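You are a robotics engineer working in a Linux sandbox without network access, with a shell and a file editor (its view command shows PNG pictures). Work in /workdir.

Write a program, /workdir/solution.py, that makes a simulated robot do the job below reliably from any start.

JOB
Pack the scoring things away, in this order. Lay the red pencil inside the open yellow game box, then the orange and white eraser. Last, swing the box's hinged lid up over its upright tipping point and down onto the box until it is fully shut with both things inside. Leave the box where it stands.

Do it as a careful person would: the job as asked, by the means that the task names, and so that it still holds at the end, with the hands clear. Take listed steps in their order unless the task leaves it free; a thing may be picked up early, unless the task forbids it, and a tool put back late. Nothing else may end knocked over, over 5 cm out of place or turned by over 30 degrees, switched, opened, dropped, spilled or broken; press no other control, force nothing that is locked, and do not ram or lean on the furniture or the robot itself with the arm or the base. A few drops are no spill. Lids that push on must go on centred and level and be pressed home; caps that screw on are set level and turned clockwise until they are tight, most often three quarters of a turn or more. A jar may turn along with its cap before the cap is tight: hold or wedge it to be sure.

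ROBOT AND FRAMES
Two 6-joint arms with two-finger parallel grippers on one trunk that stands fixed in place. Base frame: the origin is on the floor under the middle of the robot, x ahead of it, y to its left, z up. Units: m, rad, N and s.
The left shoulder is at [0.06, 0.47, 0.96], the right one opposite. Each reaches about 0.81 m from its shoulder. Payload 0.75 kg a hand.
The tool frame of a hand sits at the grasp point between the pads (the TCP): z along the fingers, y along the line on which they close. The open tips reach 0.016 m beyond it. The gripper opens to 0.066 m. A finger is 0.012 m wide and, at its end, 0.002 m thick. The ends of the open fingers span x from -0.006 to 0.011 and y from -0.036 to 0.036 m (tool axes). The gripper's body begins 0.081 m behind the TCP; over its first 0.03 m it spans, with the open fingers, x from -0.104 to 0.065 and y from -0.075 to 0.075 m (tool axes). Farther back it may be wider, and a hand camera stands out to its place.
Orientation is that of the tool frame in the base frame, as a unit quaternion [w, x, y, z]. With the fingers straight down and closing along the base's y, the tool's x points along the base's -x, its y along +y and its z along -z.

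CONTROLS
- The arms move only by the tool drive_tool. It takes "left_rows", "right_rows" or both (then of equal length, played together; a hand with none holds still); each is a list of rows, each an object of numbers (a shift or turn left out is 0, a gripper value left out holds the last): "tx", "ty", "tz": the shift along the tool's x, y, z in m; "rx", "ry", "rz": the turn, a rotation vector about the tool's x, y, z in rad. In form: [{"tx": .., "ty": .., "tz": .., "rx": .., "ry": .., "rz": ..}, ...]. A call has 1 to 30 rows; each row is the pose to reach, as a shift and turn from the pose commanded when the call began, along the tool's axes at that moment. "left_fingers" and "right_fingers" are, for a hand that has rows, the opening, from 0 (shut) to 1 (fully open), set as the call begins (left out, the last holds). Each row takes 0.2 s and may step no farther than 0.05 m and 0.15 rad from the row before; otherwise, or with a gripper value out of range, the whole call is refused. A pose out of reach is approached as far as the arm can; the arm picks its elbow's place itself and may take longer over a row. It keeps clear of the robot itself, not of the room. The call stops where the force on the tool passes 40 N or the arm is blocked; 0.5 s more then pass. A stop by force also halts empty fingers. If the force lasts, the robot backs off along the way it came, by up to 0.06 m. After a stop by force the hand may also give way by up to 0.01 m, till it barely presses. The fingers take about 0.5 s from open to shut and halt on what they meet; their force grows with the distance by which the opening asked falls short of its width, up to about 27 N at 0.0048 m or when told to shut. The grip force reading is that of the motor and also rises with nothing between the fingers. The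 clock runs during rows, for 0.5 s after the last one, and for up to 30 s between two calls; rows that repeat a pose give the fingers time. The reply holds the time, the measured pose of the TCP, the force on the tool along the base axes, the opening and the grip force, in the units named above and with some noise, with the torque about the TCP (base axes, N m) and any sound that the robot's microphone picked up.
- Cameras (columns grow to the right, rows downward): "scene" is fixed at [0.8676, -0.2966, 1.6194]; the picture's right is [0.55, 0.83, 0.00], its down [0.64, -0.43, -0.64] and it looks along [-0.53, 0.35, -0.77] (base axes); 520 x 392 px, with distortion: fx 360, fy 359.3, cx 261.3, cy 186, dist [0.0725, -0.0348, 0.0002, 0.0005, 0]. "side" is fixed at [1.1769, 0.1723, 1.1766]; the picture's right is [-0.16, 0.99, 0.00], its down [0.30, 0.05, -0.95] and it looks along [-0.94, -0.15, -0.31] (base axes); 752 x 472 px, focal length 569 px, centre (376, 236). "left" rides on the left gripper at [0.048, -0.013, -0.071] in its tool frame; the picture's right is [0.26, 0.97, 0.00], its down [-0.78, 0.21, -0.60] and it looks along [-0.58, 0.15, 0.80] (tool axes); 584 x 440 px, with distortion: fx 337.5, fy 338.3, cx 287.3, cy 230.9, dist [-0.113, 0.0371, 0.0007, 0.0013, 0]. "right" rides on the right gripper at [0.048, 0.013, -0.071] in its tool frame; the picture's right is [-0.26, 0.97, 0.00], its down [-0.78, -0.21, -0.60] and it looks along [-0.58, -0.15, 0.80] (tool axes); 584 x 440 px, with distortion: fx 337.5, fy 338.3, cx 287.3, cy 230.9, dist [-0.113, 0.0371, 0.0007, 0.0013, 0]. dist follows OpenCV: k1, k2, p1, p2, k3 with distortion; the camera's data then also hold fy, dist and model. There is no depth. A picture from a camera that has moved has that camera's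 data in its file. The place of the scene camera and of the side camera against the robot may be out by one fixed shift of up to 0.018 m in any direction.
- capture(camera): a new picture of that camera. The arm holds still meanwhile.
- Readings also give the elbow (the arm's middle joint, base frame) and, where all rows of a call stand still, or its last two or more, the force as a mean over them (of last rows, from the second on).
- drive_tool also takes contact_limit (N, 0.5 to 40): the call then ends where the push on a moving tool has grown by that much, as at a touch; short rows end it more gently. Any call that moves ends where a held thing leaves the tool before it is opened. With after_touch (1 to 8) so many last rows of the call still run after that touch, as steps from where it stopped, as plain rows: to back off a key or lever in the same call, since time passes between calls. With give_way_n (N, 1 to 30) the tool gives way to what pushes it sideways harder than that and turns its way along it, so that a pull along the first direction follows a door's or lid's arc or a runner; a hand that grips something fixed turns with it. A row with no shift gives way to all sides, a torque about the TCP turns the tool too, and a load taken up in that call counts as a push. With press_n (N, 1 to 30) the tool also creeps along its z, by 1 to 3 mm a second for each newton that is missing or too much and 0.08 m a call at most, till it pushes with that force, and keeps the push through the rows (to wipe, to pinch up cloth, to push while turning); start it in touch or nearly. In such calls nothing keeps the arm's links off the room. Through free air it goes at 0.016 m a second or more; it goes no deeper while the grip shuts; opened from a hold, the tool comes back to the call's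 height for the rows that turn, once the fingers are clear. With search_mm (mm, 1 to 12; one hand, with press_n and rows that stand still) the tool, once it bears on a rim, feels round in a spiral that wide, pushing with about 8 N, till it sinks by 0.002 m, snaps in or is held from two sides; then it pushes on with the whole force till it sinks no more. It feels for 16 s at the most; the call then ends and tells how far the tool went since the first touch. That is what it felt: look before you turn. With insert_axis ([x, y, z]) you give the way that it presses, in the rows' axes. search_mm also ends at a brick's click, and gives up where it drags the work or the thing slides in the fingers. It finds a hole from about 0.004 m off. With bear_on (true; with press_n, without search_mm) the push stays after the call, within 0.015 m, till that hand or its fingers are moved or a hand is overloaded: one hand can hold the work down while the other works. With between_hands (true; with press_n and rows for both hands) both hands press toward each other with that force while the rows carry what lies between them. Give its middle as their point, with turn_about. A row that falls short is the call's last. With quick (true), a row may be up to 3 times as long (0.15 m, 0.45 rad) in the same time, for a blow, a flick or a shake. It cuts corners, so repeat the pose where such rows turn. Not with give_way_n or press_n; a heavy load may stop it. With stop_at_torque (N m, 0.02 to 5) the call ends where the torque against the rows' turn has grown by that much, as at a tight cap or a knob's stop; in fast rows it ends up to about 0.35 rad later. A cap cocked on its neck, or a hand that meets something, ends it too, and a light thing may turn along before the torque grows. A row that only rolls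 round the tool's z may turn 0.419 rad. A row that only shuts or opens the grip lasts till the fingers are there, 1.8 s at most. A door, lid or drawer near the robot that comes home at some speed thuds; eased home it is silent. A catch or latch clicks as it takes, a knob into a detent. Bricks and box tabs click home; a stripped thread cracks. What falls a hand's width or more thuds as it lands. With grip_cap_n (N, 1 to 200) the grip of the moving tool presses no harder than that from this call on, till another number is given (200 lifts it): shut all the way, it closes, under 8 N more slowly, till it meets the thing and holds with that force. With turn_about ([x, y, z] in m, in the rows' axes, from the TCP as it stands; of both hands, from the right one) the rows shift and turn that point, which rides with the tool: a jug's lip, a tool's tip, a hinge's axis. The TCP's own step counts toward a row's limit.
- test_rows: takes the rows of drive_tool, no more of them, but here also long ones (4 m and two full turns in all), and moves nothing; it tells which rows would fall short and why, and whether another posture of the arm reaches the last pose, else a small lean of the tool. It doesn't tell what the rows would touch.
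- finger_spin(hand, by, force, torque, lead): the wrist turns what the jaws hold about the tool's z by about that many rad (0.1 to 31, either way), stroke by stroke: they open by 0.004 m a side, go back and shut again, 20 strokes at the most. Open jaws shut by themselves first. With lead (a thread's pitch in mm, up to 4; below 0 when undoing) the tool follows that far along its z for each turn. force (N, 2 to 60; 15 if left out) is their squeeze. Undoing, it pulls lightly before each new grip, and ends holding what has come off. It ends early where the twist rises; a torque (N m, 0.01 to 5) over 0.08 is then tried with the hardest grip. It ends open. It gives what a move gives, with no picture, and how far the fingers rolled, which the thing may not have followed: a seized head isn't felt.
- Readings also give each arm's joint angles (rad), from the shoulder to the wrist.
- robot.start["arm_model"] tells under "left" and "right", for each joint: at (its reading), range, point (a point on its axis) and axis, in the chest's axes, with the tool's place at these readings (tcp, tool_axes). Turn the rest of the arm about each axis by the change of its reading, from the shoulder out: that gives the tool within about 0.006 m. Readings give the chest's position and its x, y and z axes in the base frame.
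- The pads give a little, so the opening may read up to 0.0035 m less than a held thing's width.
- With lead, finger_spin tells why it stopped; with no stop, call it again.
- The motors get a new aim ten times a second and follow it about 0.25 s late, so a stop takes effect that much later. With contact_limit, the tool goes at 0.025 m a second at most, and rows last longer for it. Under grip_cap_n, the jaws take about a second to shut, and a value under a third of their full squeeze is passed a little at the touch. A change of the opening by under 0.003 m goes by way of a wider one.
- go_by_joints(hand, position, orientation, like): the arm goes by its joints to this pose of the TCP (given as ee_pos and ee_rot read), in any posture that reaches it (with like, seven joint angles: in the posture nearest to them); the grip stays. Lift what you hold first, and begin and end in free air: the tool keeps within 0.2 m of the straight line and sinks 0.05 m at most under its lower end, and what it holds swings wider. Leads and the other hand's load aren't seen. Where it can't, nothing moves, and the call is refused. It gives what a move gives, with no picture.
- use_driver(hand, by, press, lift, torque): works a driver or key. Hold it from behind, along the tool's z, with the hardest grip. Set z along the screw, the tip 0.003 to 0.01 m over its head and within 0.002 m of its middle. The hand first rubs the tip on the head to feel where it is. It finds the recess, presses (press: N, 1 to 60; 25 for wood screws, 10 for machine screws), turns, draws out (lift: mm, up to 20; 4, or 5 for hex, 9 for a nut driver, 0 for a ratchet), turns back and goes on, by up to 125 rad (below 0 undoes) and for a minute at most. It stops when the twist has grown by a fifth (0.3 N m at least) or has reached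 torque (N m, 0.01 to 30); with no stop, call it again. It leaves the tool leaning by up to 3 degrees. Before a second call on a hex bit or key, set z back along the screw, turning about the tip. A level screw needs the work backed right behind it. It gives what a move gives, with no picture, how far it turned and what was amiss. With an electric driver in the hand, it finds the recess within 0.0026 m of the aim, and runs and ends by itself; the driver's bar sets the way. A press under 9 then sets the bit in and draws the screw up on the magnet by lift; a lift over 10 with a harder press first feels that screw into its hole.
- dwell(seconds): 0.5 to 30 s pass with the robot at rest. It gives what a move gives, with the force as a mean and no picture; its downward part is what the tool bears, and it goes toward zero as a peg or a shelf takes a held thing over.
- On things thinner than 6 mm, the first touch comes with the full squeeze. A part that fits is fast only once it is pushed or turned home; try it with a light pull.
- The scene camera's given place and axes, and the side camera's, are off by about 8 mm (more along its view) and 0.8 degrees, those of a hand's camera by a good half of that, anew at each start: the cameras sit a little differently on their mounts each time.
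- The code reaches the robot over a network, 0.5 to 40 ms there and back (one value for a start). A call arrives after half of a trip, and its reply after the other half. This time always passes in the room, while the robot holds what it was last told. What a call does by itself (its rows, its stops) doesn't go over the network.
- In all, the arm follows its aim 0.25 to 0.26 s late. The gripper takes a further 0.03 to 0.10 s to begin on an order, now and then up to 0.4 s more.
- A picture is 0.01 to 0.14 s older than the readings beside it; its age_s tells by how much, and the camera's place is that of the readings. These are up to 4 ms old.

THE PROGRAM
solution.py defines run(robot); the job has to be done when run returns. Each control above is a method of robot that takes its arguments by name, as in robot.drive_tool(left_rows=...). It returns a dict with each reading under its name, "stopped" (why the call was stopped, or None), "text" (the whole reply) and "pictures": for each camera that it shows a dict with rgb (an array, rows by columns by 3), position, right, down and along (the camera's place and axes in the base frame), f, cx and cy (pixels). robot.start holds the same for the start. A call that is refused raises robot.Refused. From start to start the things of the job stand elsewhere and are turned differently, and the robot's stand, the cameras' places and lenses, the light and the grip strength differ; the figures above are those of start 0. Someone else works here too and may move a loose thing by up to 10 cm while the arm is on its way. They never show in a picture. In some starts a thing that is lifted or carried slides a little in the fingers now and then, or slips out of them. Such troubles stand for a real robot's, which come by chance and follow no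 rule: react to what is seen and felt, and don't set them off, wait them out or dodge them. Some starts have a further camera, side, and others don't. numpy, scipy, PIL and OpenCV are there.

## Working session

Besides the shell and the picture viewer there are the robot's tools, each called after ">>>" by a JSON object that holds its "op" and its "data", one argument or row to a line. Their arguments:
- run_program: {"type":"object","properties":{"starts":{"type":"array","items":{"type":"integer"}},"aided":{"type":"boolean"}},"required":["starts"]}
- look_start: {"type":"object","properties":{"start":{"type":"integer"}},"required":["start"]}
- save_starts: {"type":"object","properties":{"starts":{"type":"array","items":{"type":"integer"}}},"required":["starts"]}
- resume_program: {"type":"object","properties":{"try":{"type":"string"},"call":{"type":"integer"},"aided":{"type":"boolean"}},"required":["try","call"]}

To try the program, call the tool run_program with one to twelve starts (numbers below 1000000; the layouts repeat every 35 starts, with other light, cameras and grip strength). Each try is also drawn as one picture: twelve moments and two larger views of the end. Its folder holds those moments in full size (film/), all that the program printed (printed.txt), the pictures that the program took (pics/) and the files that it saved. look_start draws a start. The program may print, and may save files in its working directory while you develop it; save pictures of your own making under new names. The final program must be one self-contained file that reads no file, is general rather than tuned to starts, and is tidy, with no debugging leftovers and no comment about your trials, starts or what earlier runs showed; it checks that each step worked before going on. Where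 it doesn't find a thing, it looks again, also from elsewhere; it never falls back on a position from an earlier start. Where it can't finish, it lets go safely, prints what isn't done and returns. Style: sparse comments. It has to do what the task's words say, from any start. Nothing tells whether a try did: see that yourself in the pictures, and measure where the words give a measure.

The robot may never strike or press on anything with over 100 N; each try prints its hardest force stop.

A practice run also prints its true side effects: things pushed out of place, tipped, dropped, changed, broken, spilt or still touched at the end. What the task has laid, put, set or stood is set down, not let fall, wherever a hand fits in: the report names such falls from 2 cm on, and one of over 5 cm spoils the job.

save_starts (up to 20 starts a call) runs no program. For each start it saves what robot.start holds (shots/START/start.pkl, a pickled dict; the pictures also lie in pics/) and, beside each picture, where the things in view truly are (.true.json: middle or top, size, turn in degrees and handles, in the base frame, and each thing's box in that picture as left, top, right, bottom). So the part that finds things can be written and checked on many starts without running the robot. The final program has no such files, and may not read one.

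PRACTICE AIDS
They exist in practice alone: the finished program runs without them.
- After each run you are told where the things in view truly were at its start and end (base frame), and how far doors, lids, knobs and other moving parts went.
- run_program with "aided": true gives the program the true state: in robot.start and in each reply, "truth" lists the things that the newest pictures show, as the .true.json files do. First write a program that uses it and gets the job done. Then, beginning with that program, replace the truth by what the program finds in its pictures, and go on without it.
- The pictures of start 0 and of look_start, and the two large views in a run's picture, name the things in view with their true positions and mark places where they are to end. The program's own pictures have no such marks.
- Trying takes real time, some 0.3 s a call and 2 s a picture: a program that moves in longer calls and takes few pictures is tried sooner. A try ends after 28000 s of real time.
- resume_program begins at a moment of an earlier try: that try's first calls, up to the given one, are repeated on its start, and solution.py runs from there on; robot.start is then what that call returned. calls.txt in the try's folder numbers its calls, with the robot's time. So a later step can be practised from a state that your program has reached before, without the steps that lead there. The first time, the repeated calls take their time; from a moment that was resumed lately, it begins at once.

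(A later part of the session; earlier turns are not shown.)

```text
start 51: the program ran to its end; ended at 377 s after 210 calls; force stops 0; side effects: none; picture: runs/012_start51/film.png
truly, at the start (base frame, m): pencil middle [0.426, -0.299, 0.744], turned 154.0 degrees; game box top [0.433, -0.019, 0.743], turned 20.0 degrees; eraser middle [0.428, 0.221, 0.746], turned -156.0 degrees; game box lid middle [0.344, 0.232, 0.85], turned to 150.0 degrees (shut 0.0, open 150.0); game box middle [0.433, -0.019, 0.758], turned 20.0 degrees
truly, at the end (base frame, m): pencil middle [0.391, -0.024, 0.748], turned 108.0 degrees; game box top [0.443, -0.016, 0.743], turned 19.0 degrees; eraser middle [0.448, 0.025, 0.75], turned -72.0 degrees; game box lid middle [0.445, -0.022, 0.777], turned to -0.0 degrees (shut 0.0, open 150.0); yellow-backed silver whale card middle [0.403, -0.697, 0.746]; yellow-backed white egret card middle [0.403, -0.697, 0.745]; yellow-backed golden moth card middle [0.4, -0.697, 0.744]; yellow-backed red crane card middle [0.402, -0.698, 0.745]; yellow-backed night moth card middle [0.399, -0.697, 0.743]
truly, parts that move: game box lid turns from 0 (shut) to 150 (open) degrees: 150 at the start, -0 to 150 on the way, -0 at the end
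 left, grasp(c1.00 pitch 10 open 0.050)] 
#134 t240 route [[-0.25, 0.662, 1.523, -0.198, 1.013, -1.187]] -> route(c0.66 n50) 
#137 t248 observe [left] -> None  box 0.389 0.112 289.7 lid 150.3 c024
#137 t248 sightings [left, eraser, [0.502, 0.318, 0.74], [0.1700, 0.1700]] -> [(0.505 0.323 0.740 60) s0.93 v1.00] 
#149 t261 touch_down [0.7400] -> 0.7406 
#149 t261 settle [left, 0.7400] -> 0.0006 
#151 t264 pick [left, eraser, (0.502 0.318 0.740 60), grasp(c1.00 pitch 10 open 0.050)] -> (0.002 0.000 0.017 -180) 
#151 t264 place [eraser, (0.002 0.000 0.017 -180), [-0.238, 0.671, 1.507, -0.197, 1.023, -1.18]] -> place(c0.64 (0.440 0.035 0.744 110)) 
#151 t264 route [[-0.827, 0.836, 1.118, -0.079, 1.029, -2.706], arr] -> route(c0.95 n58) 
#167 t286 touch_down [0.7440] -> 0.7449 
#169 t289 lay [left, eraser, (0.502 0.318 0.740 60), (0.002 0.000 0.017 -180)] -> True 
#169 t289 route [[-0.57, 0.75, 0.889, -0.635, 1.269, -1.752]] -> route(c0.39 n27) 
#172 t293 observe [left] -> fit(102 0.81 n202)  box 0.388 0.114 289.7 lid 150.2 c025
#172 t293 believed [eraser, left] -> [(0.436 0.035 0.744 -70) s0.87 v1.00] 
#172 t293 locate [eraser] -> (0.436 0.035 0.744 -70) 
#172 t293 best_swing [0] -> [right, swing(c1.02 e-1 f-1 [[2.62, 0.63, -0.49, 0.16], [0.09, 0.63, 0.24, 0.24]])] 
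#172 t293 best_swing [0] -> [right, swing(c1.02 e-1 f-1 [[2.62, 0.63, -0.49, 0.16], [0.09, 0.63, 0.24, 0.24]])] 
#172 t293 route [[0.3, -0.34, 1.585, 0.0, 1.6, 0.0]] -> route(c0.75 n92) 
#173 t300 route [[0.985, 0.235, 1.037, -0.291, 1.637, -1.327]] -> route(c0.76 n93) 
#175 t306 observe [right] -> fit(196 0.82 n384)  box 0.388 0.114 289.7 lid 150.0 c026
#175 t306 best_swing [0] -> [right, swing(c1.02 e-1 f-1 [[2.62, 0.63, -0.49, 0.16], [0.09, 0.63, 0.24, 0.24]])] 
#176 t307 route [[1.48, 0.662, 1.322, -1.05, 0.598, -2.629]] -> route(c0.46 n55) 
#178 t312 observe [right] -> fit(73 0.81 n146)  box 0.388 0.114 289.7 lid 150.1 c027
   #186 g/swing/follow/send heard: click
#188 t342 find_lid [[scene, side]] -> True  box 0.399 0.116 289.2 lid -0.5 c029
#188 t342 swing [0] -> None 
#188 t342 route [[0.726, 0.67, 1.269, -0.152, 1.056, 0.791]] -> route(c0.82 n73) 
#205 t367 touch_down [0.7770, 2] -> 0.7782 
#207 t370 route [[0.74, 0.476, 1.055, 0.247, 1.687, 0.414]] -> route(c0.24 n25) 
#209 t372 observe [right] -> fit(79 0.65 n228)  box 0.398 0.116 289.1 lid -0.5 c030
#209 t372 press [] -> True 
#209 t372 route [[-0.3, -0.34, 1.585, 0.0, 1.6, 0.0]] -> route(c0.69 n84) 
END t 376.6 calls 210 pics 31 cpu 45

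start 52: the program ran to its end; ended at 248 s after 135 calls; force stops 0; side effects: none; picture: runs/012_start52/film.png
truly, at the start (base frame, m): pencil middle [0.449, -0.207, 0.744], turned 155.0 degrees; game box top [0.446, 0.077, 0.743], turned 151.0 degrees; eraser middle [0.452, 0.424, 0.746], turned -101.0 degrees; game box lid middle [0.317, -0.156, 0.85], turned to 150.0 degrees (shut 0.0, open 150.0); blue-backed golden carp card middle [0.305, -0.502, 0.746]; blue-backed golden pheasant card middle [0.307, -0.503, 0.745]; blue-backed green carp card middle [0.308, -0.498, 0.745]; blue-backed grey heron card middle [0.308, -0.494, 0.744]; blue-backed brown snail card middle [0.308, -0.506, 0.744]; blue-backed green snail card middle [0.306, -0.492, 0.742]; blue-backed red beetle card middle [0.306, -0.507, 0.743]; blue-backed blue whale card middle [0.303, -0.493, 0.741]; blue-backed yellow fish card middle [0.304, -0.509, 0.742]; yellow-backed silver whale card middle [0.303, -0.396, 0.746]; blue-backed pink moth card middle [0.3, -0.497, 0.74]; blue-backed squid card middle [0.301, -0.507, 0.741]
truly, at the end (base frame, m): game box top [0.454, 0.077, 0.743], turned 149.0 degrees; game box lid middle [0.457, 0.082, 0.777], turned to -0.0 degrees (shut 0.0, open 150.0); blue-backed golden carp card middle [0.305, -0.502, 0.746]; blue-backed golden pheasant card middle [0.307, -0.503, 0.745]; blue-backed brown snail card middle [0.308, -0.506, 0.744]; blue-backed green carp card middle [0.308, -0.498, 0.745]; blue-backed yellow fish card middle [0.304, -0.509, 0.742]; blue-backed grey heron card middle [0.308, -0.494, 0.744]; blue-backed green snail card middle [0.306, -0.492, 0.742]
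truly, parts that move: game box lid turns from 0 (shut) to 150 (open) degrees: 150 at the start, -0 to 150 on the way, -0 at the end; dial turns from 0 (shut) to 355 (open) degrees: 0 at the start, 0 to 0 on the way, 0 at the end
ocate [eraser] -> (0.456 0.438 0.740 -102) 
#55 t106 choose [eraser, (0.456 0.438 0.740 -102)] -> [2.6079, left, grasp(c1.91 pitch 20 open 0.050)] 
#56 t108 route [[-0.273, 0.481, 1.918, 0.481, 0.826, 1.163]] -> route(c0.79 n71) 
#59 t117 observe [left] -> None  box 0.380 -0.046 60.9 lid 149.4 c010
#59 t117 sightings [left, eraser, [0.456, 0.438, 0.74], [0.1700, 0.1700]] -> [(0.453 0.432 0.740 78) s0.97 v1.00] 
#72 t130 touch_down [0.7400] -> 0.7389 
#72 t130 settle [left, 0.7400] -> -0.0011 
#74 t134 pick [left, eraser, (0.456 0.438 0.740 -102), grasp(c1.91 pitch 20 open 0.050)] -> (0.002 0.000 0.017 -180) 
#74 t134 place [eraser, (0.002 0.000 0.017 -180), [-0.289, 0.479, 1.916, 0.462, 0.833, 1.163]] -> place(c1.41 (0.511 0.098 0.744 76)) 
#74 t134 route [[-0.567, 0.912, 1.002, -0.364, 1.14, -1.752], arr] -> route(c0.85 n69) 
#91 t158 touch_down [0.7440] -> 0.7440 
#93 t162 lay [left, eraser, (0.456 0.438 0.740 -102), (0.002 0.000 0.017 -180)] -> True 
#93 t162 route [[-0.568, 0.733, 0.736, -0.408, 1.385, -1.73]] -> route(c0.24 n19) 
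#96 t165 observe [left] -> fit(117 0.83 n222)  box 0.380 -0.046 60.9 lid 149.4 c011
#96 t165 believed [eraser, left] -> [(0.506 0.095 0.744 78) s0.75 v1.00] 
#96 t165 locate [eraser] -> (0.506 0.095 0.744 78) 
#96 t165 best_swing [0] -> [left, swing(c0.90 e1 f-1 [[2.61, 0.49, -0.24, 0.2], [0.11, 0.63, 0.49, 0.24]])] 
#96 t165 best_swing [0] -> [left, swing(c0.90 e1 f-1 [[2.61, 0.49, -0.24, 0.2], [0.11, 0.63, 0.49, 0.24]])] 
#96 t165 route [[-1.413, 0.14, 1.26, 0.146, 1.133, -2.052]] -> route(c0.57 n69) 
#98 t170 observe [left] -> fit(181 0.83 n344)  box 0.380 -0.047 60.9 lid 149.4 c012
#98 t170 best_swing [0] -> [left, swing(c0.90 e1 f-1 [[2.61, 0.49, -0.24, 0.2], [0.11, 0.63, 0.49, 0.24]])] 
#99 t172 route [[-1.592, 0.591, 1.578, 1.486, 0.721, 2.192]] -> route(c0.54 n65) 
#103 t186 observe [left] -> fit(39 0.79 n81)  box 0.380 -0.047 60.9 lid 149.5 c013
   #111 g/swing/follow/send heard: click
#113 t212 find_lid [[scene, side]] -> True  box 0.385 -0.045 59.6 lid -0.8 c015
#113 t212 swing [0] -> None 
#113 t212 route [[-0.61, 0.65, 1.306, 0.134, 1.024, -0.671]] -> route(c0.83 n81) 
#130 t238 touch_down [0.7770, 2] -> 0.7777 
#132 t241 route [[-0.804, 0.462, 1.136, -0.17, 1.308, -1.776]] -> route(c0.24 n25) 
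#134 t243 observe [left] -> fit(88 0.85 n170)  box 0.385 -0.046 59.5 lid -1.7 c016
#134 t243 press [] -> True 
#134 t243 route [[0.3, -0.34, 1.585, 0.0, 1.6, 0.0]] -> route(c0.73 n89) 
END t 247.7 calls 135 pics 17 cpu 29

start 53: the program ran to its end; ended at 262 s after 140 calls; force stops 0; side effects: none; picture: runs/012_start53/film.png
truly, at the start (base frame, m): pencil middle [0.326, -0.342, 0.744], turned 101.0 degrees; game box top [0.425, 0.053, 0.743], turned 178.0 degrees; eraser middle [0.313, 0.292, 0.746], turned -176.0 degrees; game box lid middle [0.418, -0.213, 0.85], turned to 150.0 degrees (shut 0.0, open 150.0); game box middle [0.425, 0.053, 0.758], turned 178.0 degrees
truly, at the end (base frame, m): game box top [0.426, 0.055, 0.743], turned 178.0 degrees; game box lid middle [0.426, 0.061, 0.777], turned to -0.0 degrees (shut 0.0, open 150.0); yellow-backed silver whale card middle [0.353, -0.546, 0.746]; yellow-backed golden moth card middle [0.351, -0.547, 0.744]; yellow-backed sand crab card middle [0.348, -0.549, 0.742]; yellow-backed starfish card middle [0.357, -0.553, 0.742]; yellow-backed turtle card middle [0.346, -0.551, 0.741]; yellow-backed purple crab card middle [0.344, -0.549, 0.74]; blue-backed golden carp card middle [0.355, -0.652, 0.746]; blue-backed green carp card middle [0.358, -0.648, 0.745]; blue-backed grey heron card middle [0.358, -0.644, 0.744]; blue-backed golden pheasant card middle [0.357, -0.653, 0.745]; blue-backed green snail card middle [0.356, -0.642, 0.742]; blue-backed brown snail card middle [0.358, -0.656, 0.744]; blue-backed yellow fish card middle [0.354, -0.659, 0.742]
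truly, parts that move: game box lid turns from 0 (shut) to 150 (open) degrees: 150 at the start, -0 to 150 on the way, -0 at the end; dial turns from 0 (shut) to 355 (open) degrees: 0 at the start, 0 to 0 on the way, 0 at the end
te [[-0.51, 0.356, 2.106, -0.129, 0.83, -0.486]] -> route(c0.61 n44) 
#65 t129 observe [left] -> None  box 0.418 -0.084 88.3 lid 149.4 c012
#65 t129 sightings [left, eraser, [0.325, 0.297, 0.74], [0.1700, 0.1700]] -> [(0.325 0.292 0.740 4) s0.95 v1.00] 
#77 t142 touch_down [0.7400] -> 0.7390 
#77 t142 settle [left, 0.7400] -> -0.0010 
#79 t145 pick [left, eraser, (0.325 0.297 0.740 4), grasp(c0.88 pitch 10 open 0.050)] -> (0.002 0.000 0.017 180) 
#79 t145 place [eraser, (0.002 0.000 0.017 180), [-0.521, 0.356, 2.098, -0.137, 0.833, -0.489]] -> place(c0.53 (0.402 0.107 0.744 43)) 
#79 t145 route [[-0.737, 0.697, 1.384, -0.197, 1.082, -1.398], arr] -> route(c0.74 n48) 
#95 t165 touch_down [0.7440] -> 0.7445 
#97 t168 lay [left, eraser, (0.325 0.297 0.740 4), (0.002 0.000 0.017 180)] -> True 
#97 t168 route [[-0.598, 0.343, 1.425, -0.58, 1.071, -2.127]] -> route(c0.34 n27) 
#100 t173 observe [left] -> fit(125 0.86 n224)  box 0.418 -0.083 88.3 lid 149.4 c013
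#100 t173 believed [eraser, left] -> [(0.397 0.111 0.744 46) s0.85 v1.00] 
#100 t173 locate [eraser] -> (0.397 0.111 0.744 46) 
#100 t173 best_swing [0] -> [right, swing(c0.99 e1 f-1 [[2.61, 0.35, -0.24, 0.2], [0.11, 0.63, 0.49, 0.24]])] 
#100 t173 best_swing [0] -> [right, swing(c0.99 e1 f-1 [[2.61, 0.35, -0.24, 0.2], [0.11, 0.63, 0.49, 0.24]])] 
#100 t173 route [[0.3, -0.34, 1.585, 0.0, 1.6, 0.0]] -> route(c0.63 n76) 
#101 t179 route [[0.577, -0.143, 1.402, -0.086, 1.758, -1.126]] -> route(c0.50 n60) 
#103 t184 observe [right] -> fit(183 0.80 n374)  box 0.418 -0.082 88.2 lid 149.4 c014
#103 t184 best_swing [0] -> [right, swing(c0.99 e1 f-1 [[2.61, 0.35, -0.24, 0.2], [0.11, 0.63, 0.49, 0.24]])] 
#104 t186 route [[1.461, 0.286, 2.35, -1.257, 1.345, 0.476]] -> route(c0.72 n83) 
#106 t190 observe [right] -> fit(83 0.82 n163)  box 0.417 -0.083 88.3 lid 149.5 c015
   #114 g/swing/follow/send heard: click
#116 t216 find_lid [[scene, side]] -> True  box 0.420 -0.084 88.1 lid -0.8 c017
#116 t216 swing [0] -> None 
#116 t216 route [[-0.3, -0.34, 1.585, 0.0, 1.6, 0.0]] -> route(c1.34 n138) 
#118 t232 route [[-0.674, 0.539, 1.493, 0.0, 1.109, -0.15]] -> route(c0.70 n82) 
#135 t252 touch_down [0.7770, 2] -> 0.7772 
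#137 t255 route [[-0.651, 0.575, 1.015, -0.256, 1.791, -0.386]] -> route(c0.28 n29) 
#139 t258 observe [left] -> fit(85 0.75 n194)  box 0.421 -0.085 88.0 lid -0.5 c018
#139 t258 press [] -> True 
#139 t258 route [[0.3, -0.34, 1.585, 0.0, 1.6, 0.0]] -> route(c0.69 n84) 
END t 262.0 calls 140 pics 19 cpu 34

start 55: the program ran to its end; ended at 433 s after 219 calls; force stops 0; side effects: none; picture: runs/012_start55/film.png
truly, at the start (base frame, m): pencil middle [0.406, -0.28, 0.744], turned -171.0 degrees; game box top [0.519, 0.003, 0.743], turned 164.0 degrees; eraser middle [0.321, 0.268, 0.746], turned -23.0 degrees; game box lid middle [0.447, -0.253, 0.85], turned to 150.0 degrees (shut 0.0, open 150.0)
truly, at the end (base frame, m): game box top [0.517, 0.007, 0.743], turned 167.0 degrees; game box lid middle [0.518, 0.013, 0.777], turned to -0.0 degrees (shut 0.0, open 150.0); yellow-backed silver whale card middle [0.353, -0.546, 0.746]; yellow-backed white egret card middle [0.354, -0.547, 0.745]; yellow-backed red crane card middle [0.353, -0.548, 0.745]; yellow-backed golden moth card middle [0.351, -0.547, 0.744]; yellow-backed speckled hen card middle [0.352, -0.55, 0.744]; yellow-backed night moth card middle [0.35, -0.547, 0.743]; yellow-backed starfish card middle [0.357, -0.553, 0.742]; yellow-backed turtle card middle [0.346, -0.551, 0.741]; yellow-backed dark blue hen card middle [0.356, -0.554, 0.741]; yellow-backed purple crab card middle [0.344, -0.549, 0.74]; blue-backed golden carp card middle [0.355, -0.652, 0.746]; blue-backed green carp card middle [0.358, -0.648, 0.745]; blue-backed grey heron card middle [0.358, -0.644, 0.744]; blue-backed golden pheasant card middle [0.357, -0.653, 0.745]
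truly, parts that move: game box lid turns from 0 (shut) to 150 (open) degrees: 150 at the start, -0 to 150 on the way, -0 at the end; dial turns from 0 (shut) to 355 (open) degrees: 0 at the start, 0 to 0 on the way, 0 at the end
 route(c0.83 n73) 
#142 t292 observe [left] -> None  box 0.487 -0.129 75.1 lid 149.6 c030
#142 t292 sightings [left, eraser, [0.312, 0.273, 0.74], [0.1700, 0.1700]] -> [(0.315 0.273 0.740 156) s0.95 v1.00] 
#153 t303 touch_down [0.7400] -> 0.7422 
#153 t303 settle [left, 0.7400] -> 0.0022 
#155 t307 pick [left, eraser, (0.312 0.273 0.740 156), grasp(c3.35 pitch 10 open 0.050)] -> (0.002 0.000 0.017 -180) 
#155 t307 place [eraser, (0.002 0.000 0.017 -180), [-0.635, 0.379, 2.058, -0.05, 0.865, -0.178]] -> place(c2.98 (0.501 0.090 0.744 60)) 
#155 t307 route [[-0.653, 0.812, 1.167, -0.181, 0.95, -1.594], arr] -> route(c0.78 n60) 
#172 t330 touch_down [0.7440] -> 0.7454 
#174 t333 lay [left, eraser, (0.312 0.273 0.740 156), (0.002 0.000 0.017 -180)] -> True 
#174 t333 route [[-0.312, 0.583, 1.163, -0.713, 1.202, -2.248]] -> route(c0.40 n30) 
#177 t338 observe [left] -> fit(102 0.76 n242)  box 0.487 -0.129 75.2 lid 149.6 c031
#177 t338 believed [eraser, left] -> [(0.493 0.087 0.740 -118) s0.71 v0.82, (0.494 0.093 0.744 -118) s0.63 v1.00] 
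#177 t338 locate [eraser] -> (0.493 0.087 0.740 -118) 
#177 t338 best_swing [0] -> [right, swing(c1.10 e1 f-1 [[2.61, 0.35, -0.24, 0.2], [0.13, 0.63, 0.49, 0.2]])] 
#177 t338 best_swing [0] -> [right, swing(c1.10 e1 f-1 [[2.61, 0.35, -0.24, 0.2], [0.13, 0.63, 0.49, 0.2]])] 
#177 t338 route [[0.3, -0.34, 1.585, 0.0, 1.6, 0.0]] -> route(c0.62 n75) 
#178 t344 route [[0.201, -0.576, 1.997, 0.3, 1.532, -0.999]] -> route(c0.36 n42) 
#180 t349 observe [right] -> fit(159 0.78 n346)  box 0.488 -0.130 75.4 lid 149.6 c032
#180 t349 best_swing [0] -> [right, swing(c1.10 e1 f-1 [[2.61, 0.35, -0.24, 0.2], [0.13, 0.63, 0.49, 0.2]])] 
#181 t350 route [[1.3, 0.361, 2.205, -1.191, 1.399, 0.425]] -> route(c0.83 n99) 
#183 t356 observe [right] -> fit(80 0.82 n160)  box 0.488 -0.130 75.4 lid 149.6 c033
   #191 g/swing/follow/send heard: click
#193 t381 find_lid [[scene, side]] -> True  box 0.489 -0.127 77.3 lid -0.6 c035
#193 t381 swing [0] -> None 
#193 t381 route [[-0.3, -0.34, 1.585, 0.0, 1.6, 0.0]] -> route(c1.17 n128) 
#195 t394 route [[-0.622, 0.836, 0.96, 0.021, 1.146, -0.105]] -> route(c0.81 n95) 
#213 t416 touch_down [0.7770, 2] -> 0.7785 
#215 t419 route [[-0.774, 0.563, 0.977, 0.314, 1.35, 2.134]] -> route(c0.31 n33) 
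#217 t425 observe [left] -> fit(78 0.70 n204)  box 0.489 -0.127 77.2 lid -0.6 c036
#217 t425 press [] -> True 
#217 t425 route [[0.3, -0.34, 1.585, 0.0, 1.6, 0.0]] -> route(c0.76 n93) 
END t 433.4 calls 219 pics 37 cpu 64

start 59: the program ran to its end; ended at 258 s after 148 calls; force stops 0; side effects: none; picture: runs/012_start59/film.png
truly, at the start (base frame, m): pencil middle [0.303, -0.209, 0.744], turned 161.0 degrees; game box top [0.45, 0.013, 0.743], turned -41.0 degrees; eraser middle [0.637, 0.319, 0.746], turned 141.0 degrees; game box lid middle [0.624, 0.215, 0.85], turned to 150.0 degrees (shut 0.0, open 150.0)
truly, at the end (base frame, m): game box top [0.447, 0.004, 0.743], turned -40.0 degrees; game box lid middle [0.443, 0.0, 0.777], turned to -0.0 degrees (shut 0.0, open 150.0)
truly, parts that move: game box lid turns from 0 (shut) to 150 (open) degrees: 150 at the start, -0 to 150 on the way, -0 at the end; dial turns from 0 (shut) to 355 (open) degrees: 0 at the start, 0 to 0 on the way, 0 at the end
> (0.657 0.310 0.740 -40) 
#66 t119 choose [eraser, (0.657 0.310 0.740 -40)] -> [2.6134, left, grasp(c5.29 pitch 40 open 0.057)] 
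#67 t123 route [[-0.036, 0.837, 1.36, -0.912, 0.728, -1.54]] -> route(c1.41 n55) 
#69 t128 observe [left] -> None  box 0.550 0.117 229.6 lid 149.7 c014
#69 t128 sightings [left, eraser, [0.657, 0.31, 0.74], [0.1700, 0.1700]] -> [(0.655 0.314 0.740 -40) s0.93 v1.00] 
#83 t143 touch_down [0.7400] -> 0.7437 
#83 t143 settle [left, 0.7400] -> 0.0037 
#85 t146 pick [left, eraser, (0.657 0.310 0.740 -40), grasp(c5.29 pitch 40 open 0.057)] -> (0.001 0.000 0.018 -180) 
#85 t146 place [eraser, (0.001 0.000 0.018 -180), [-0.032, 0.835, 1.361, -0.919, 0.734, -1.53]] -> place(c2.58 (0.393 0.001 0.744 50)) 
#85 t146 route [[-0.707, 0.981, 0.997, -0.738, 1.261, -1.302], arr] -> route(c3.48 n107) 
#103 t172 touch_down [0.7440] -> 0.7443 
#105 t175 lay [left, eraser, (0.657 0.310 0.740 -40), (0.001 0.000 0.018 -180)] -> True 
#105 t175 route [[-1.206, 0.693, 0.835, 0.551, 1.809, 0.666]] -> route(c0.67 n58) 
#109 t185 observe [left] -> fit(130 0.84 n248)  box 0.551 0.117 229.6 lid 149.8 c015
#109 t185 believed [eraser, left] -> [(0.391 -0.006 0.744 -134) s0.87 v1.00] 
#109 t185 locate [eraser] -> (0.391 -0.006 0.744 -134) 
#109 t185 best_swing [0] -> [left, swing(c0.98 e-1 f1 [[2.61, 0.77, 0.0, 0.2], [0.11, 0.77, -0.24, 0.24]])] 
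#109 t185 best_swing [0] -> [left, swing(c0.98 e-1 f1 [[2.61, 0.77, 0.0, 0.2], [0.11, 0.77, -0.24, 0.24]])] 
#109 t185 route [[-0.695, -0.015, 1.379, 0.504, 1.574, 1.626]] -> route(c0.50 n60) 
#111 t190 observe [left] -> fit(187 0.86 n334)  box 0.551 0.118 229.6 lid 149.8 c016
#111 t190 best_swing [0] -> [left, swing(c0.98 e-1 f1 [[2.61, 0.77, 0.0, 0.2], [0.11, 0.77, -0.24, 0.24]])] 
#112 t192 route [[-0.076, 0.232, 1.863, -0.938, 0.553, 0.154]] -> route(c0.53 n64) 
#114 t198 observe [left] -> fit(24 0.73 n57)  box 0.550 0.118 229.6 lid 149.8 c017
   #122 g/swing/follow/send heard: click
#124 t222 find_lid [[scene, side]] -> True  box 0.548 0.114 230.0 lid 0.0 c019
#124 t222 swing [0] -> None 
#124 t222 route [[-1.091, 0.755, 1.113, 0.01, 1.074, -0.048]] -> route(c0.57 n57) 
#143 t247 touch_down [0.7770, 2] -> 0.7774 
#145 t250 route [[-0.657, 0.615, 0.999, -0.577, 1.566, -0.097]] -> route(c0.34 n35) 
#147 t253 observe [left] -> fit(88 0.75 n204)  box 0.550 0.113 230.0 lid -2.0 c020
#147 t253 press [] -> True 
#147 t253 route [[0.3, -0.34, 1.585, 0.0, 1.6, 0.0]] -> route(c0.71 n87) 
END t 257.7 calls 148 pics 21 cpu 37

start 67: the program ran to its end; ended at 270 s after 170 calls; force stops 0; side effects: none; picture: runs/012_start67/film.png
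truly, at the start (base frame, m): pencil middle [0.366, -0.363, 0.744], turned -28.0 degrees; game box top [0.463, -0.035, 0.743], turned 22.0 degrees; eraser middle [0.499, 0.209, 0.746], turned -165.0 degrees; game box lid middle [0.365, 0.213, 0.85], turned to 150.0 degrees (shut 0.0, open 150.0)
truly, at the end (base frame, m): pencil middle [0.428, -0.057, 0.748], turned -69.0 degrees; game box top [0.471, -0.038, 0.743], turned 22.0 degrees; eraser middle [0.476, -0.002, 0.75], turned -71.0 degrees; game box lid middle [0.473, -0.044, 0.777], turned to -0.0 degrees (shut 0.0, open 150.0); yellow-backed silver whale card middle [0.353, -0.646, 0.746]; yellow-backed red crane card middle [0.353, -0.648, 0.745]; yellow-backed speckled hen card middle [0.352, -0.65, 0.744]; yellow-backed starfish card middle [0.357, -0.653, 0.742]; yellow-backed dark blue hen card middle [0.356, -0.654, 0.741]
truly, parts that move: game box lid turns from 0 (shut) to 150 (open) degrees: 150 at the start, -0 to 150 on the way, -0 at the end; dial turns from 0 (shut) to 355 (open) degrees: 0 at the start, 0 to 0 on the way, 0 at the end

#89 t127 route [[-0.43, 0.994, 0.897, -0.224, 1.52, 2.474]] -> route(c0.42 n30) 
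#91 t130 observe [left] -> fit(29 0.81 n58)  box 0.412 0.093 291.0 lid 150.3 c014
#91 t130 sightings [left, eraser, [0.508, 0.213, 0.74], [0.1700, 0.1700]] -> [(0.511 0.211 0.740 16) s0.79 v1.00] 
#106 t145 touch_down [0.7400] -> 0.7450 
#106 t145 settle [left, 0.7400] -> 0.0050 
#108 t148 pick [left, eraser, (0.508 0.213 0.740 16), grasp(c1.96 pitch -20 open 0.050)] -> (0.003 0.000 0.017 180) 
#108 t148 place [eraser, (0.003 0.000 0.017 180), [-0.432, 1.015, 0.853, -0.228, 1.541, 2.468]] -> place(c0.80 (0.466 0.017 0.744 -69)) 
#108 t148 route [[-0.793, 0.852, 1.114, -0.18, 0.862, 0.507], arr] -> route(c1.14 n69) 
#125 t174 touch_down [0.7440] -> 0.7461 
#127 t176 lay [left, eraser, (0.508 0.213 0.740 16), (0.003 0.000 0.017 180)] -> True 
#127 t176 route [[-0.783, 0.509, 1.111, -0.399, 1.295, -0.757]] -> route(c0.38 n29) 
#130 t181 observe [left] -> fit(100 0.76 n220)  box 0.412 0.095 290.9 lid 150.3 c015
#130 t181 believed [eraser, left] -> [(0.463 0.012 0.744 -70) s0.85 v1.00, (0.474 -0.525 0.740 102) s0.34 v0.75] 
#130 t181 locate [eraser] -> (0.463 0.012 0.744 -70) 
#130 t181 best_swing [0] -> [right, swing(c0.94 e-1 f-1 [[2.62, 0.49, -0.49, 0.16], [0.11, 0.63, 0.49, 0.24]])] 
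#130 t181 best_swing [0] -> [right, swing(c0.94 e-1 f-1 [[2.62, 0.49, -0.49, 0.16], [0.11, 0.63, 0.49, 0.24]])] 
#130 t181 route [[0.3, -0.34, 1.585, 0.0, 1.6, 0.0]] -> route(c0.72 n88) 
#131 t188 route [[0.926, 0.418, 1.026, 0.195, 1.098, 2.316]] -> route(c0.81 n99) 
#133 t193 observe [right] -> fit(144 0.79 n296)  box 0.411 0.093 290.9 lid 150.2 c016
#133 t193 best_swing [0] -> [right, swing(c0.94 e-1 f-1 [[2.62, 0.49, -0.49, 0.16], [0.11, 0.63, 0.49, 0.24]])] 
#134 t194 route [[1.439, 0.65, 1.526, -1.637, 0.511, -2.073]] -> route(c0.63 n77) 
#138 t209 observe [right] -> fit(35 0.72 n86)  box 0.410 0.093 290.9 lid 150.2 c017
   #146 g/swing/follow/send heard: click
#148 t236 find_lid [[scene, side]] -> True  box 0.414 0.092 291.3 lid -0.9 c019
#148 t236 swing [0] -> None 
#148 t236 route [[0.664, 0.689, 1.234, -0.141, 1.064, 0.723]] -> route(c0.74 n66) 
#165 t259 touch_down [0.7770, 2] -> 0.7783 
#167 t262 route [[0.874, 0.52, 1.003, 0.092, 1.24, 1.843]] -> route(c0.24 n25) 
#169 t265 observe [right] -> fit(94 0.81 n190)  box 0.415 0.092 291.4 lid -1.8 c020
#169 t265 press [] -> True 
#169 t265 route [[-0.3, -0.34, 1.585, 0.0, 1.6, 0.0]] -> route(c0.78 n96) 
END t 269.6 calls 170 pics 21 cpu 32

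start 48: the program ran to its end; ended at 407 s after 211 calls; force stops 0; side effects: none; picture: runs/012_start48/film.png
truly, at the start (base frame, m): pencil middle [0.306, -0.238, 0.744], turned -171.0 degrees; game box top [0.471, -0.045, 0.743], turned 149.0 degrees; eraser middle [0.556, 0.253, 0.746], turned -3.0 degrees; game box lid middle [0.333, -0.273, 0.85], turned to 150.0 degrees (shut 0.0, open 150.0)
truly, at the end (base frame, m): game box top [0.463, -0.051, 0.743], turned 151.0 degrees; game box lid middle [0.466, -0.046, 0.777], turned to -0.0 degrees (shut 0.0, open 150.0)
truly, parts that move: game box lid turns from 0 (shut) to 150 (open) degrees: 150 at the start, -0 to 150 on the way, -0 at the end; dial turns from 0 (shut) to 355 (open) degrees: 0 at the start, 0 to 0 on the way, 0 at the end
, 1.583, 0.213, 0.593, -0.512]] -> route(c0.57 n47) 
#129 t246 observe [left] -> None  box 0.398 -0.166 58.8 lid 149.7 c022
#129 t246 sightings [left, eraser, [0.549, 0.256, 0.74], [0.1700, 0.1700]] -> [(0.558 0.254 0.740 0) s0.82 v1.00] 
#141 t259 touch_down [0.7400] -> 0.7450 
#141 t259 settle [left, 0.7400] -> 0.0050 
#143 t263 pick [left, eraser, (0.549 0.257 0.740 174), grasp(c3.18 pitch -20 open 0.050)] -> (0.003 0.000 0.017 -180) 
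#143 t263 place [eraser, (0.003 0.000 0.017 -180), [-0.469, 0.684, 1.514, 0.247, 0.643, -0.645]] -> place(c2.69 (0.516 -0.015 0.744 -106)) 
#143 t263 route [[-0.78, 0.945, 0.965, -0.188, 0.73, 1.253], arr] -> route(c0.87 n48) 
#162 t288 touch_down [0.7440] -> 0.7460 
#164 t291 lay [left, eraser, (0.549 0.257 0.740 174), (0.003 0.000 0.017 -180)] -> True 
#164 t291 route [[0.3, -0.34, 1.585, 0.0, 1.6, 0.0]] -> route(c1.06 n108) 
#165 t296 route [[0.589, 0.479, 1.186, 0.495, 1.014, 2.318]] -> route(c0.68 n83) 
#167 t301 observe [right] -> fit(151 0.87 n272)  box 0.398 -0.167 58.9 lid 149.7 c023
#167 t301 believed [eraser, right] -> [(0.512 -0.005 0.744 76) s0.73 v1.00] 
#167 t301 locate [eraser] -> (0.512 -0.005 0.744 76) 
#167 t301 best_swing [0] -> [right, swing(c1.05 e1 f-1 [[2.61, 0.49, -0.24, 0.2], [0.13, 0.63, 0.49, 0.2]])] 
#167 t301 best_swing [0] -> [right, swing(c1.05 e1 f-1 [[2.61, 0.49, -0.24, 0.2], [0.13, 0.63, 0.49, 0.2]])] 
#167 t301 route [[1.587, -0.146, 1.812, -0.93, 1.376, -2.471]] -> route(c0.82 n100) 
#171 t319 observe [right] -> fit(188 0.85 n346)  box 0.397 -0.168 58.9 lid 149.8 c024
#171 t319 best_swing [0] -> [right, swing(c1.04 e1 f-1 [[2.61, 0.35, -0.24, 0.24], [0.13, 0.63, 0.49, 0.2]])] 
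#172 t320 route [[1.616, 0.341, 2.131, -0.697, 1.734, 0.557]] -> route(c0.41 n49) 
#174 t327 observe [right] -> fit(108 0.81 n217)  box 0.396 -0.169 59.0 lid 149.8 c025
   #182 g/swing/follow/send heard: click
#184 t352 find_lid [[scene, side]] -> True  box 0.396 -0.174 61.0 lid 3.0 c027
#184 t352 swing [0] -> None 
#184 t352 route [[-0.3, -0.34, 1.585, 0.0, 1.6, 0.0]] -> route(c1.19 n137) 
#186 t366 route [[-0.74, 0.678, 1.255, -0.071, 1.019, 0.338]] -> route(c0.78 n92) 
#204 t388 touch_down [0.7770, 2] -> 0.7784 
#206 t391 route [[-0.827, 0.503, 1.155, 0.295, 0.947, 2.52]] -> route(c0.28 n30) 
#209 t398 observe [left] -> fit(81 0.73 n191)  box 0.395 -0.174 61.1 lid -0.4 c028
#209 t398 press [] -> True 
#209 t398 route [[0.3, -0.34, 1.585, 0.0, 1.6, 0.0]] -> route(c0.77 n95) 
END t 407.3 calls 211 pics 29 cpu 51

start 45: the program ran to its end; ended at 611 s after 505 calls; force stops 0; side effects: none; picture: runs/012_start45/film.png
truly, at the start (base frame, m): pencil middle [0.325, -0.178, 0.744], turned -96.0 degrees; game box top [0.566, -0.034, 0.743], turned 162.0 degrees; eraser middle [0.677, 0.253, 0.746], turned -94.0 degrees; game box lid middle [0.481, -0.286, 0.85], turned to 150.0 degrees (shut 0.0, open 150.0)
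truly, at the end (base frame, m): pencil middle [0.548, -0.026, 0.748], turned 71.0 degrees; game box top [0.564, -0.035, 0.743], turned 162.0 degrees; eraser middle [0.633, 0.255, 0.746], turned -51.0 degrees; game box lid middle [0.48, -0.287, 0.85], turned to 150.0 degrees (shut 0.0, open 150.0)
truly, parts that move: game box lid turns from 0 (shut) to 150 (open) degrees: 150 at the start, 150 to 150 on the way, 150 at the end; dial turns from 0 (shut) to 355 (open) degrees: 0 at the start, 0 to 0 on the way, 0 at the end
fit(125 0.79 n257)  box 0.522 -0.166 71.5 lid 149.9 c035
#444 t541 believed [eraser, left] -> [(0.636 0.270 0.740 -50) s0.95 v1.00] 
#444 t541 locate [eraser] -> (0.636 0.270 0.740 -50) 
#444 t541 choose [eraser, (0.636 0.270 0.740 -50)] -> [2.6154, left, grasp(c0.46 pitch 20 open 0.050)] 
#445 t543 route [[-0.263, 0.899, 1.091, -0.256, 0.878, -2.395]] -> route(c0.42 n30) 
#447 t546 observe [left] -> None  box 0.522 -0.166 71.5 lid 149.9 c036
#447 t546 sightings [left, eraser, [0.636, 0.27, 0.74], [0.1700, 0.1700]] -> [(0.634 0.269 0.740 -52) s1.00 v1.00] 
#464 t563 touch_down [0.7400] -> 0.7399 
#464 t563 settle [left, 0.7400] -> -0.0001 
#466 t566 pick [left, eraser, (0.636 0.270 0.740 -50), grasp(c0.46 pitch 20 open 0.050)] -> (0.002 0.000 0.017 -180) 
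#466 t566 place [eraser, (0.002 0.000 0.017 -180), [-0.261, 0.893, 1.09, -0.282, 0.886, -2.341]] -> place(cinf None) 
#466 t566 aside [eraser, (0.002 0.000 0.017 -180), [0.636, 0.27, 0.74], [-0.261, 0.893, 1.09, -0.282, 0.886, -2.341]] -> place(cinf None) 
eraser: there is nowhere to lay the eraser
#472 t572 touch_down [0.7400] -> 0.7797 
#473 t573 route [[-0.088, 0.588, 1.018, -0.462, 1.113, -2.257]] -> route(c0.29 n23) 
#476 t576 observe [left] -> fit(83 0.88 n143)  box 0.522 -0.166 71.6 lid 149.9 c037
#476 t576 believed [eraser, left] -> [(0.633 0.267 0.740 -52) s0.96 v1.00] 
#476 t576 locate [eraser] -> (0.633 0.267 0.740 -52) 
#476 t576 choose [eraser, (0.633 0.267 0.740 -52)] -> [2.6154, left, grasp(c0.45 pitch 20 open 0.050)] 
#477 t578 route [[-0.266, 0.897, 1.096, -0.267, 0.884, -2.358]] -> route(c0.33 n24) 
#479 t580 observe [left] -> None  box 0.522 -0.166 71.6 lid 149.9 c038
#479 t580 sightings [left, eraser, [0.633, 0.267, 0.74], [0.1700, 0.1700]] -> [(0.633 0.267 0.740 -52) s1.00 v1.00] 
#495 t596 touch_down [0.7400] -> 0.7399 
#495 t596 settle [left, 0.7400] -> -0.0001 
#497 t600 pick [left, eraser, (0.633 0.267 0.740 -52), grasp(c0.45 pitch 20 open 0.050)] -> (0.002 0.000 0.017 180) 
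#497 t600 place [eraser, (0.002 0.000 0.017 180), [-0.266, 0.893, 1.102, -0.277, 0.883, -2.348]] -> place(cinf None) 
#497 t600 aside [eraser, (0.002 0.000 0.017 180), [0.633, 0.267, 0.74], [-0.266, 0.893, 1.102, -0.277, 0.883, -2.348]] -> place(cinf None) 
eraser: there is nowhere to lay the eraser
#503 t605 touch_down [0.7400] -> 0.7777 
Not done: the eraser, the lid (the eraser is not in the box).
#504 t607 route [[0.3, -0.34, 1.585, 0.0, 1.6, 0.0]] -> route(c0.88 n88) 
END t 611.2 calls 505 pics 39 cpu 44

start 36: the program ran to its end; ended at 236 s after 139 calls; force stops 0; side effects: none; picture: runs/012_start36/film.png
truly, at the start (base frame, m): pencil middle [0.339, -0.159, 0.744], turned 165.0 degrees; game box top [0.458, -0.041, 0.743], turned -139.0 degrees; eraser middle [0.571, 0.139, 0.746], turned 124.0 degrees; game box lid middle [0.632, -0.243, 0.85], turned to 150.0 degrees (shut 0.0, open 150.0)
truly, at the end (base frame, m): game box top [0.453, -0.042, 0.743], turned -140.0 degrees; game box lid middle [0.449, -0.037, 0.777], turned to -0.0 degrees (shut 0.0, open 150.0)
truly, parts that move: game box lid turns from 0 (shut) to 150 (open) degrees: 150 at the start, -0 to 150 on the way, -0 at the end; dial turns from 0 (shut) to 355 (open) degrees: 0 at the start, 0 to 0 on the way, 0 at the end
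949, 0.987, -0.222, 0.915, 0.646]] -> route(c0.61 n60) 
#59 t102 observe [left] -> fit(12 0.85 n22)  box 0.550 -0.146 131.1 lid 149.8 c010
#59 t102 sightings [left, eraser, [0.583, 0.135, 0.74], [0.1700, 0.1700]] -> [(0.580 0.140 0.740 -58) s0.76 v1.00] 
#74 t118 touch_down [0.7400] -> 0.7376 
#74 t118 settle [left, 0.7400] -> -0.0024 
#76 t121 pick [left, eraser, (0.583 0.135 0.740 120), grasp(c1.28 pitch -20 open 0.050)] -> (0.003 0.000 0.017 180) 
#76 t121 place [eraser, (0.003 0.000 0.017 180), [-0.512, 0.928, 1.024, -0.207, 0.892, 0.612]] -> place(c0.53 (0.442 0.011 0.744 -49)) 
#76 t121 route [[-0.879, 0.793, 1.229, 0.012, 0.771, -0.033], arr] -> route(c0.61 n31) 
#92 t140 touch_down [0.7440] -> 0.7422 
#94 t143 lay [left, eraser, (0.583 0.135 0.740 120), (0.003 0.000 0.017 180)] -> True 
#94 t143 route [[-1.249, 0.413, 1.379, 0.718, 1.319, 1.299]] -> route(c0.52 n47) 
#97 t149 observe [left] -> fit(125 0.81 n251)  box 0.552 -0.147 131.1 lid 149.8 c011
#97 t149 believed [eraser, left] -> [(0.445 0.008 0.744 132) s0.78 v1.00] 
#97 t149 locate [eraser] -> (0.445 0.008 0.744 132) 
#97 t149 best_swing [0] -> [right, swing(c0.96 e1 f-1 [[2.61, 0.49, 0.0, 0.2], [0.09, 0.49, 0.49, 0.24]])] 
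#97 t149 best_swing [0] -> [right, swing(c0.96 e1 f-1 [[2.61, 0.49, 0.0, 0.2], [0.09, 0.49, 0.49, 0.24]])] 
#97 t149 route [[0.3, -0.34, 1.585, 0.0, 1.6, 0.0]] -> route(c0.90 n110) 
#99 t159 route [[-0.137, -0.184, 1.825, 0.935, 1.432, 0.669]] -> route(c0.25 n29) 
#101 t163 observe [right] -> fit(168 0.86 n302)  box 0.550 -0.146 130.9 lid 149.9 c012
#101 t163 best_swing [0] -> [right, swing(c0.96 e1 f-1 [[2.62, 0.49, 0.0, 0.2], [0.09, 0.49, 0.49, 0.24]])] 
#102 t164 route [[-0.046, 0.355, 2.028, 1.799, 0.675, 1.96]] -> route(c0.38 n45) 
#104 t169 observe [right] -> fit(117 0.75 n264)  box 0.550 -0.147 131.0 lid 149.8 c013
   #112 g/swing/follow/send heard: click
#114 t194 find_lid [[scene, side]] -> True  box 0.548 -0.150 129.9 lid -0.3 c015
#114 t194 swing [0] -> None 
#114 t194 route [[-0.3, -0.34, 1.585, 0.0, 1.6, 0.0]] -> route(c1.15 n116) 
#115 t203 route [[-0.917, 0.736, 1.138, 0.0, 1.268, -0.394]] -> route(c0.86 n101) 
#134 t226 touch_down [0.7770, 2] -> 0.7746 
#136 t229 route [[-0.946, 0.428, 1.157, 0.053, 1.504, 0.089]] -> route(c0.20 n21) 
#138 t231 observe [left] -> fit(103 0.75 n236)  box 0.549 -0.150 129.8 lid -3.0 c016
#138 t231 press [] -> True 
#138 t231 route [[0.3, -0.34, 1.585, 0.0, 1.6, 0.0]] -> route(c0.76 n93) 
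END t 235.7 calls 139 pics 17 cpu 26
```

```bash
cd /workdir; wc -l src/*.py; ls; ls dev; cat dev/build.sh
```

```text
  154 src/a_kin.py
   67 src/b_cam.py
   85 src/c_model.py
  147 src/d_edges.py
  101 src/e_world.py
  105 src/f_things.py
  288 src/g_plan.py
  114 src/m_arm.py
  341 src/n_job.py
 1402 total
cache
dev
old
pics
runs
shots
solution.py
src
start0
box_1.pkl
box_2.pkl
boxmove.py
build.sh
cal0.pkl
cal12.pkl
cal14.pkl
cal16.pkl
cal23.pkl
cal26.pkl
common.py
det.py
devlib.py
e1.py
e2.py
e3.py
e4.py
ed.py
ev.sh
evalset.py
f0.png
f14.png
f16.png
f4.png
fing.pkl
fit0.pkl
fit0.py
fit1.pkl
fit1.py
fit2.py
hand_ov.py
lay.png
lay.py
m0.png
m1.png
m2.png
mk.sh
mkset.py
mock.py
mont.py
mv.py
o1.txt
o2.txt
p1.py
p2.py
p3.py
p4.py
p5.py
p6.py
p7.py
p8.py
q1.py
q2.py
q3.py
q4.py
q5.py
show.py
summ.py
t1.py
t2.py
t3.py
t4.py
t5.py
t6.py
t7.py
t8.py
t9.py
t_kin.py
truth.py
wrap.py
z.png
z0.png
z12.png
z14.png
z16.png
z23.png
z26.png
#!/bin/bash
cd /workdir; if [ "$1" = final ]; then cat src/*.py > solution.py; else cat src/*.py dev/wrap.py > solution.py; fi; python3 -c "import ast;ast.parse(open('solution.py').read())"; wc -l solution.py
```

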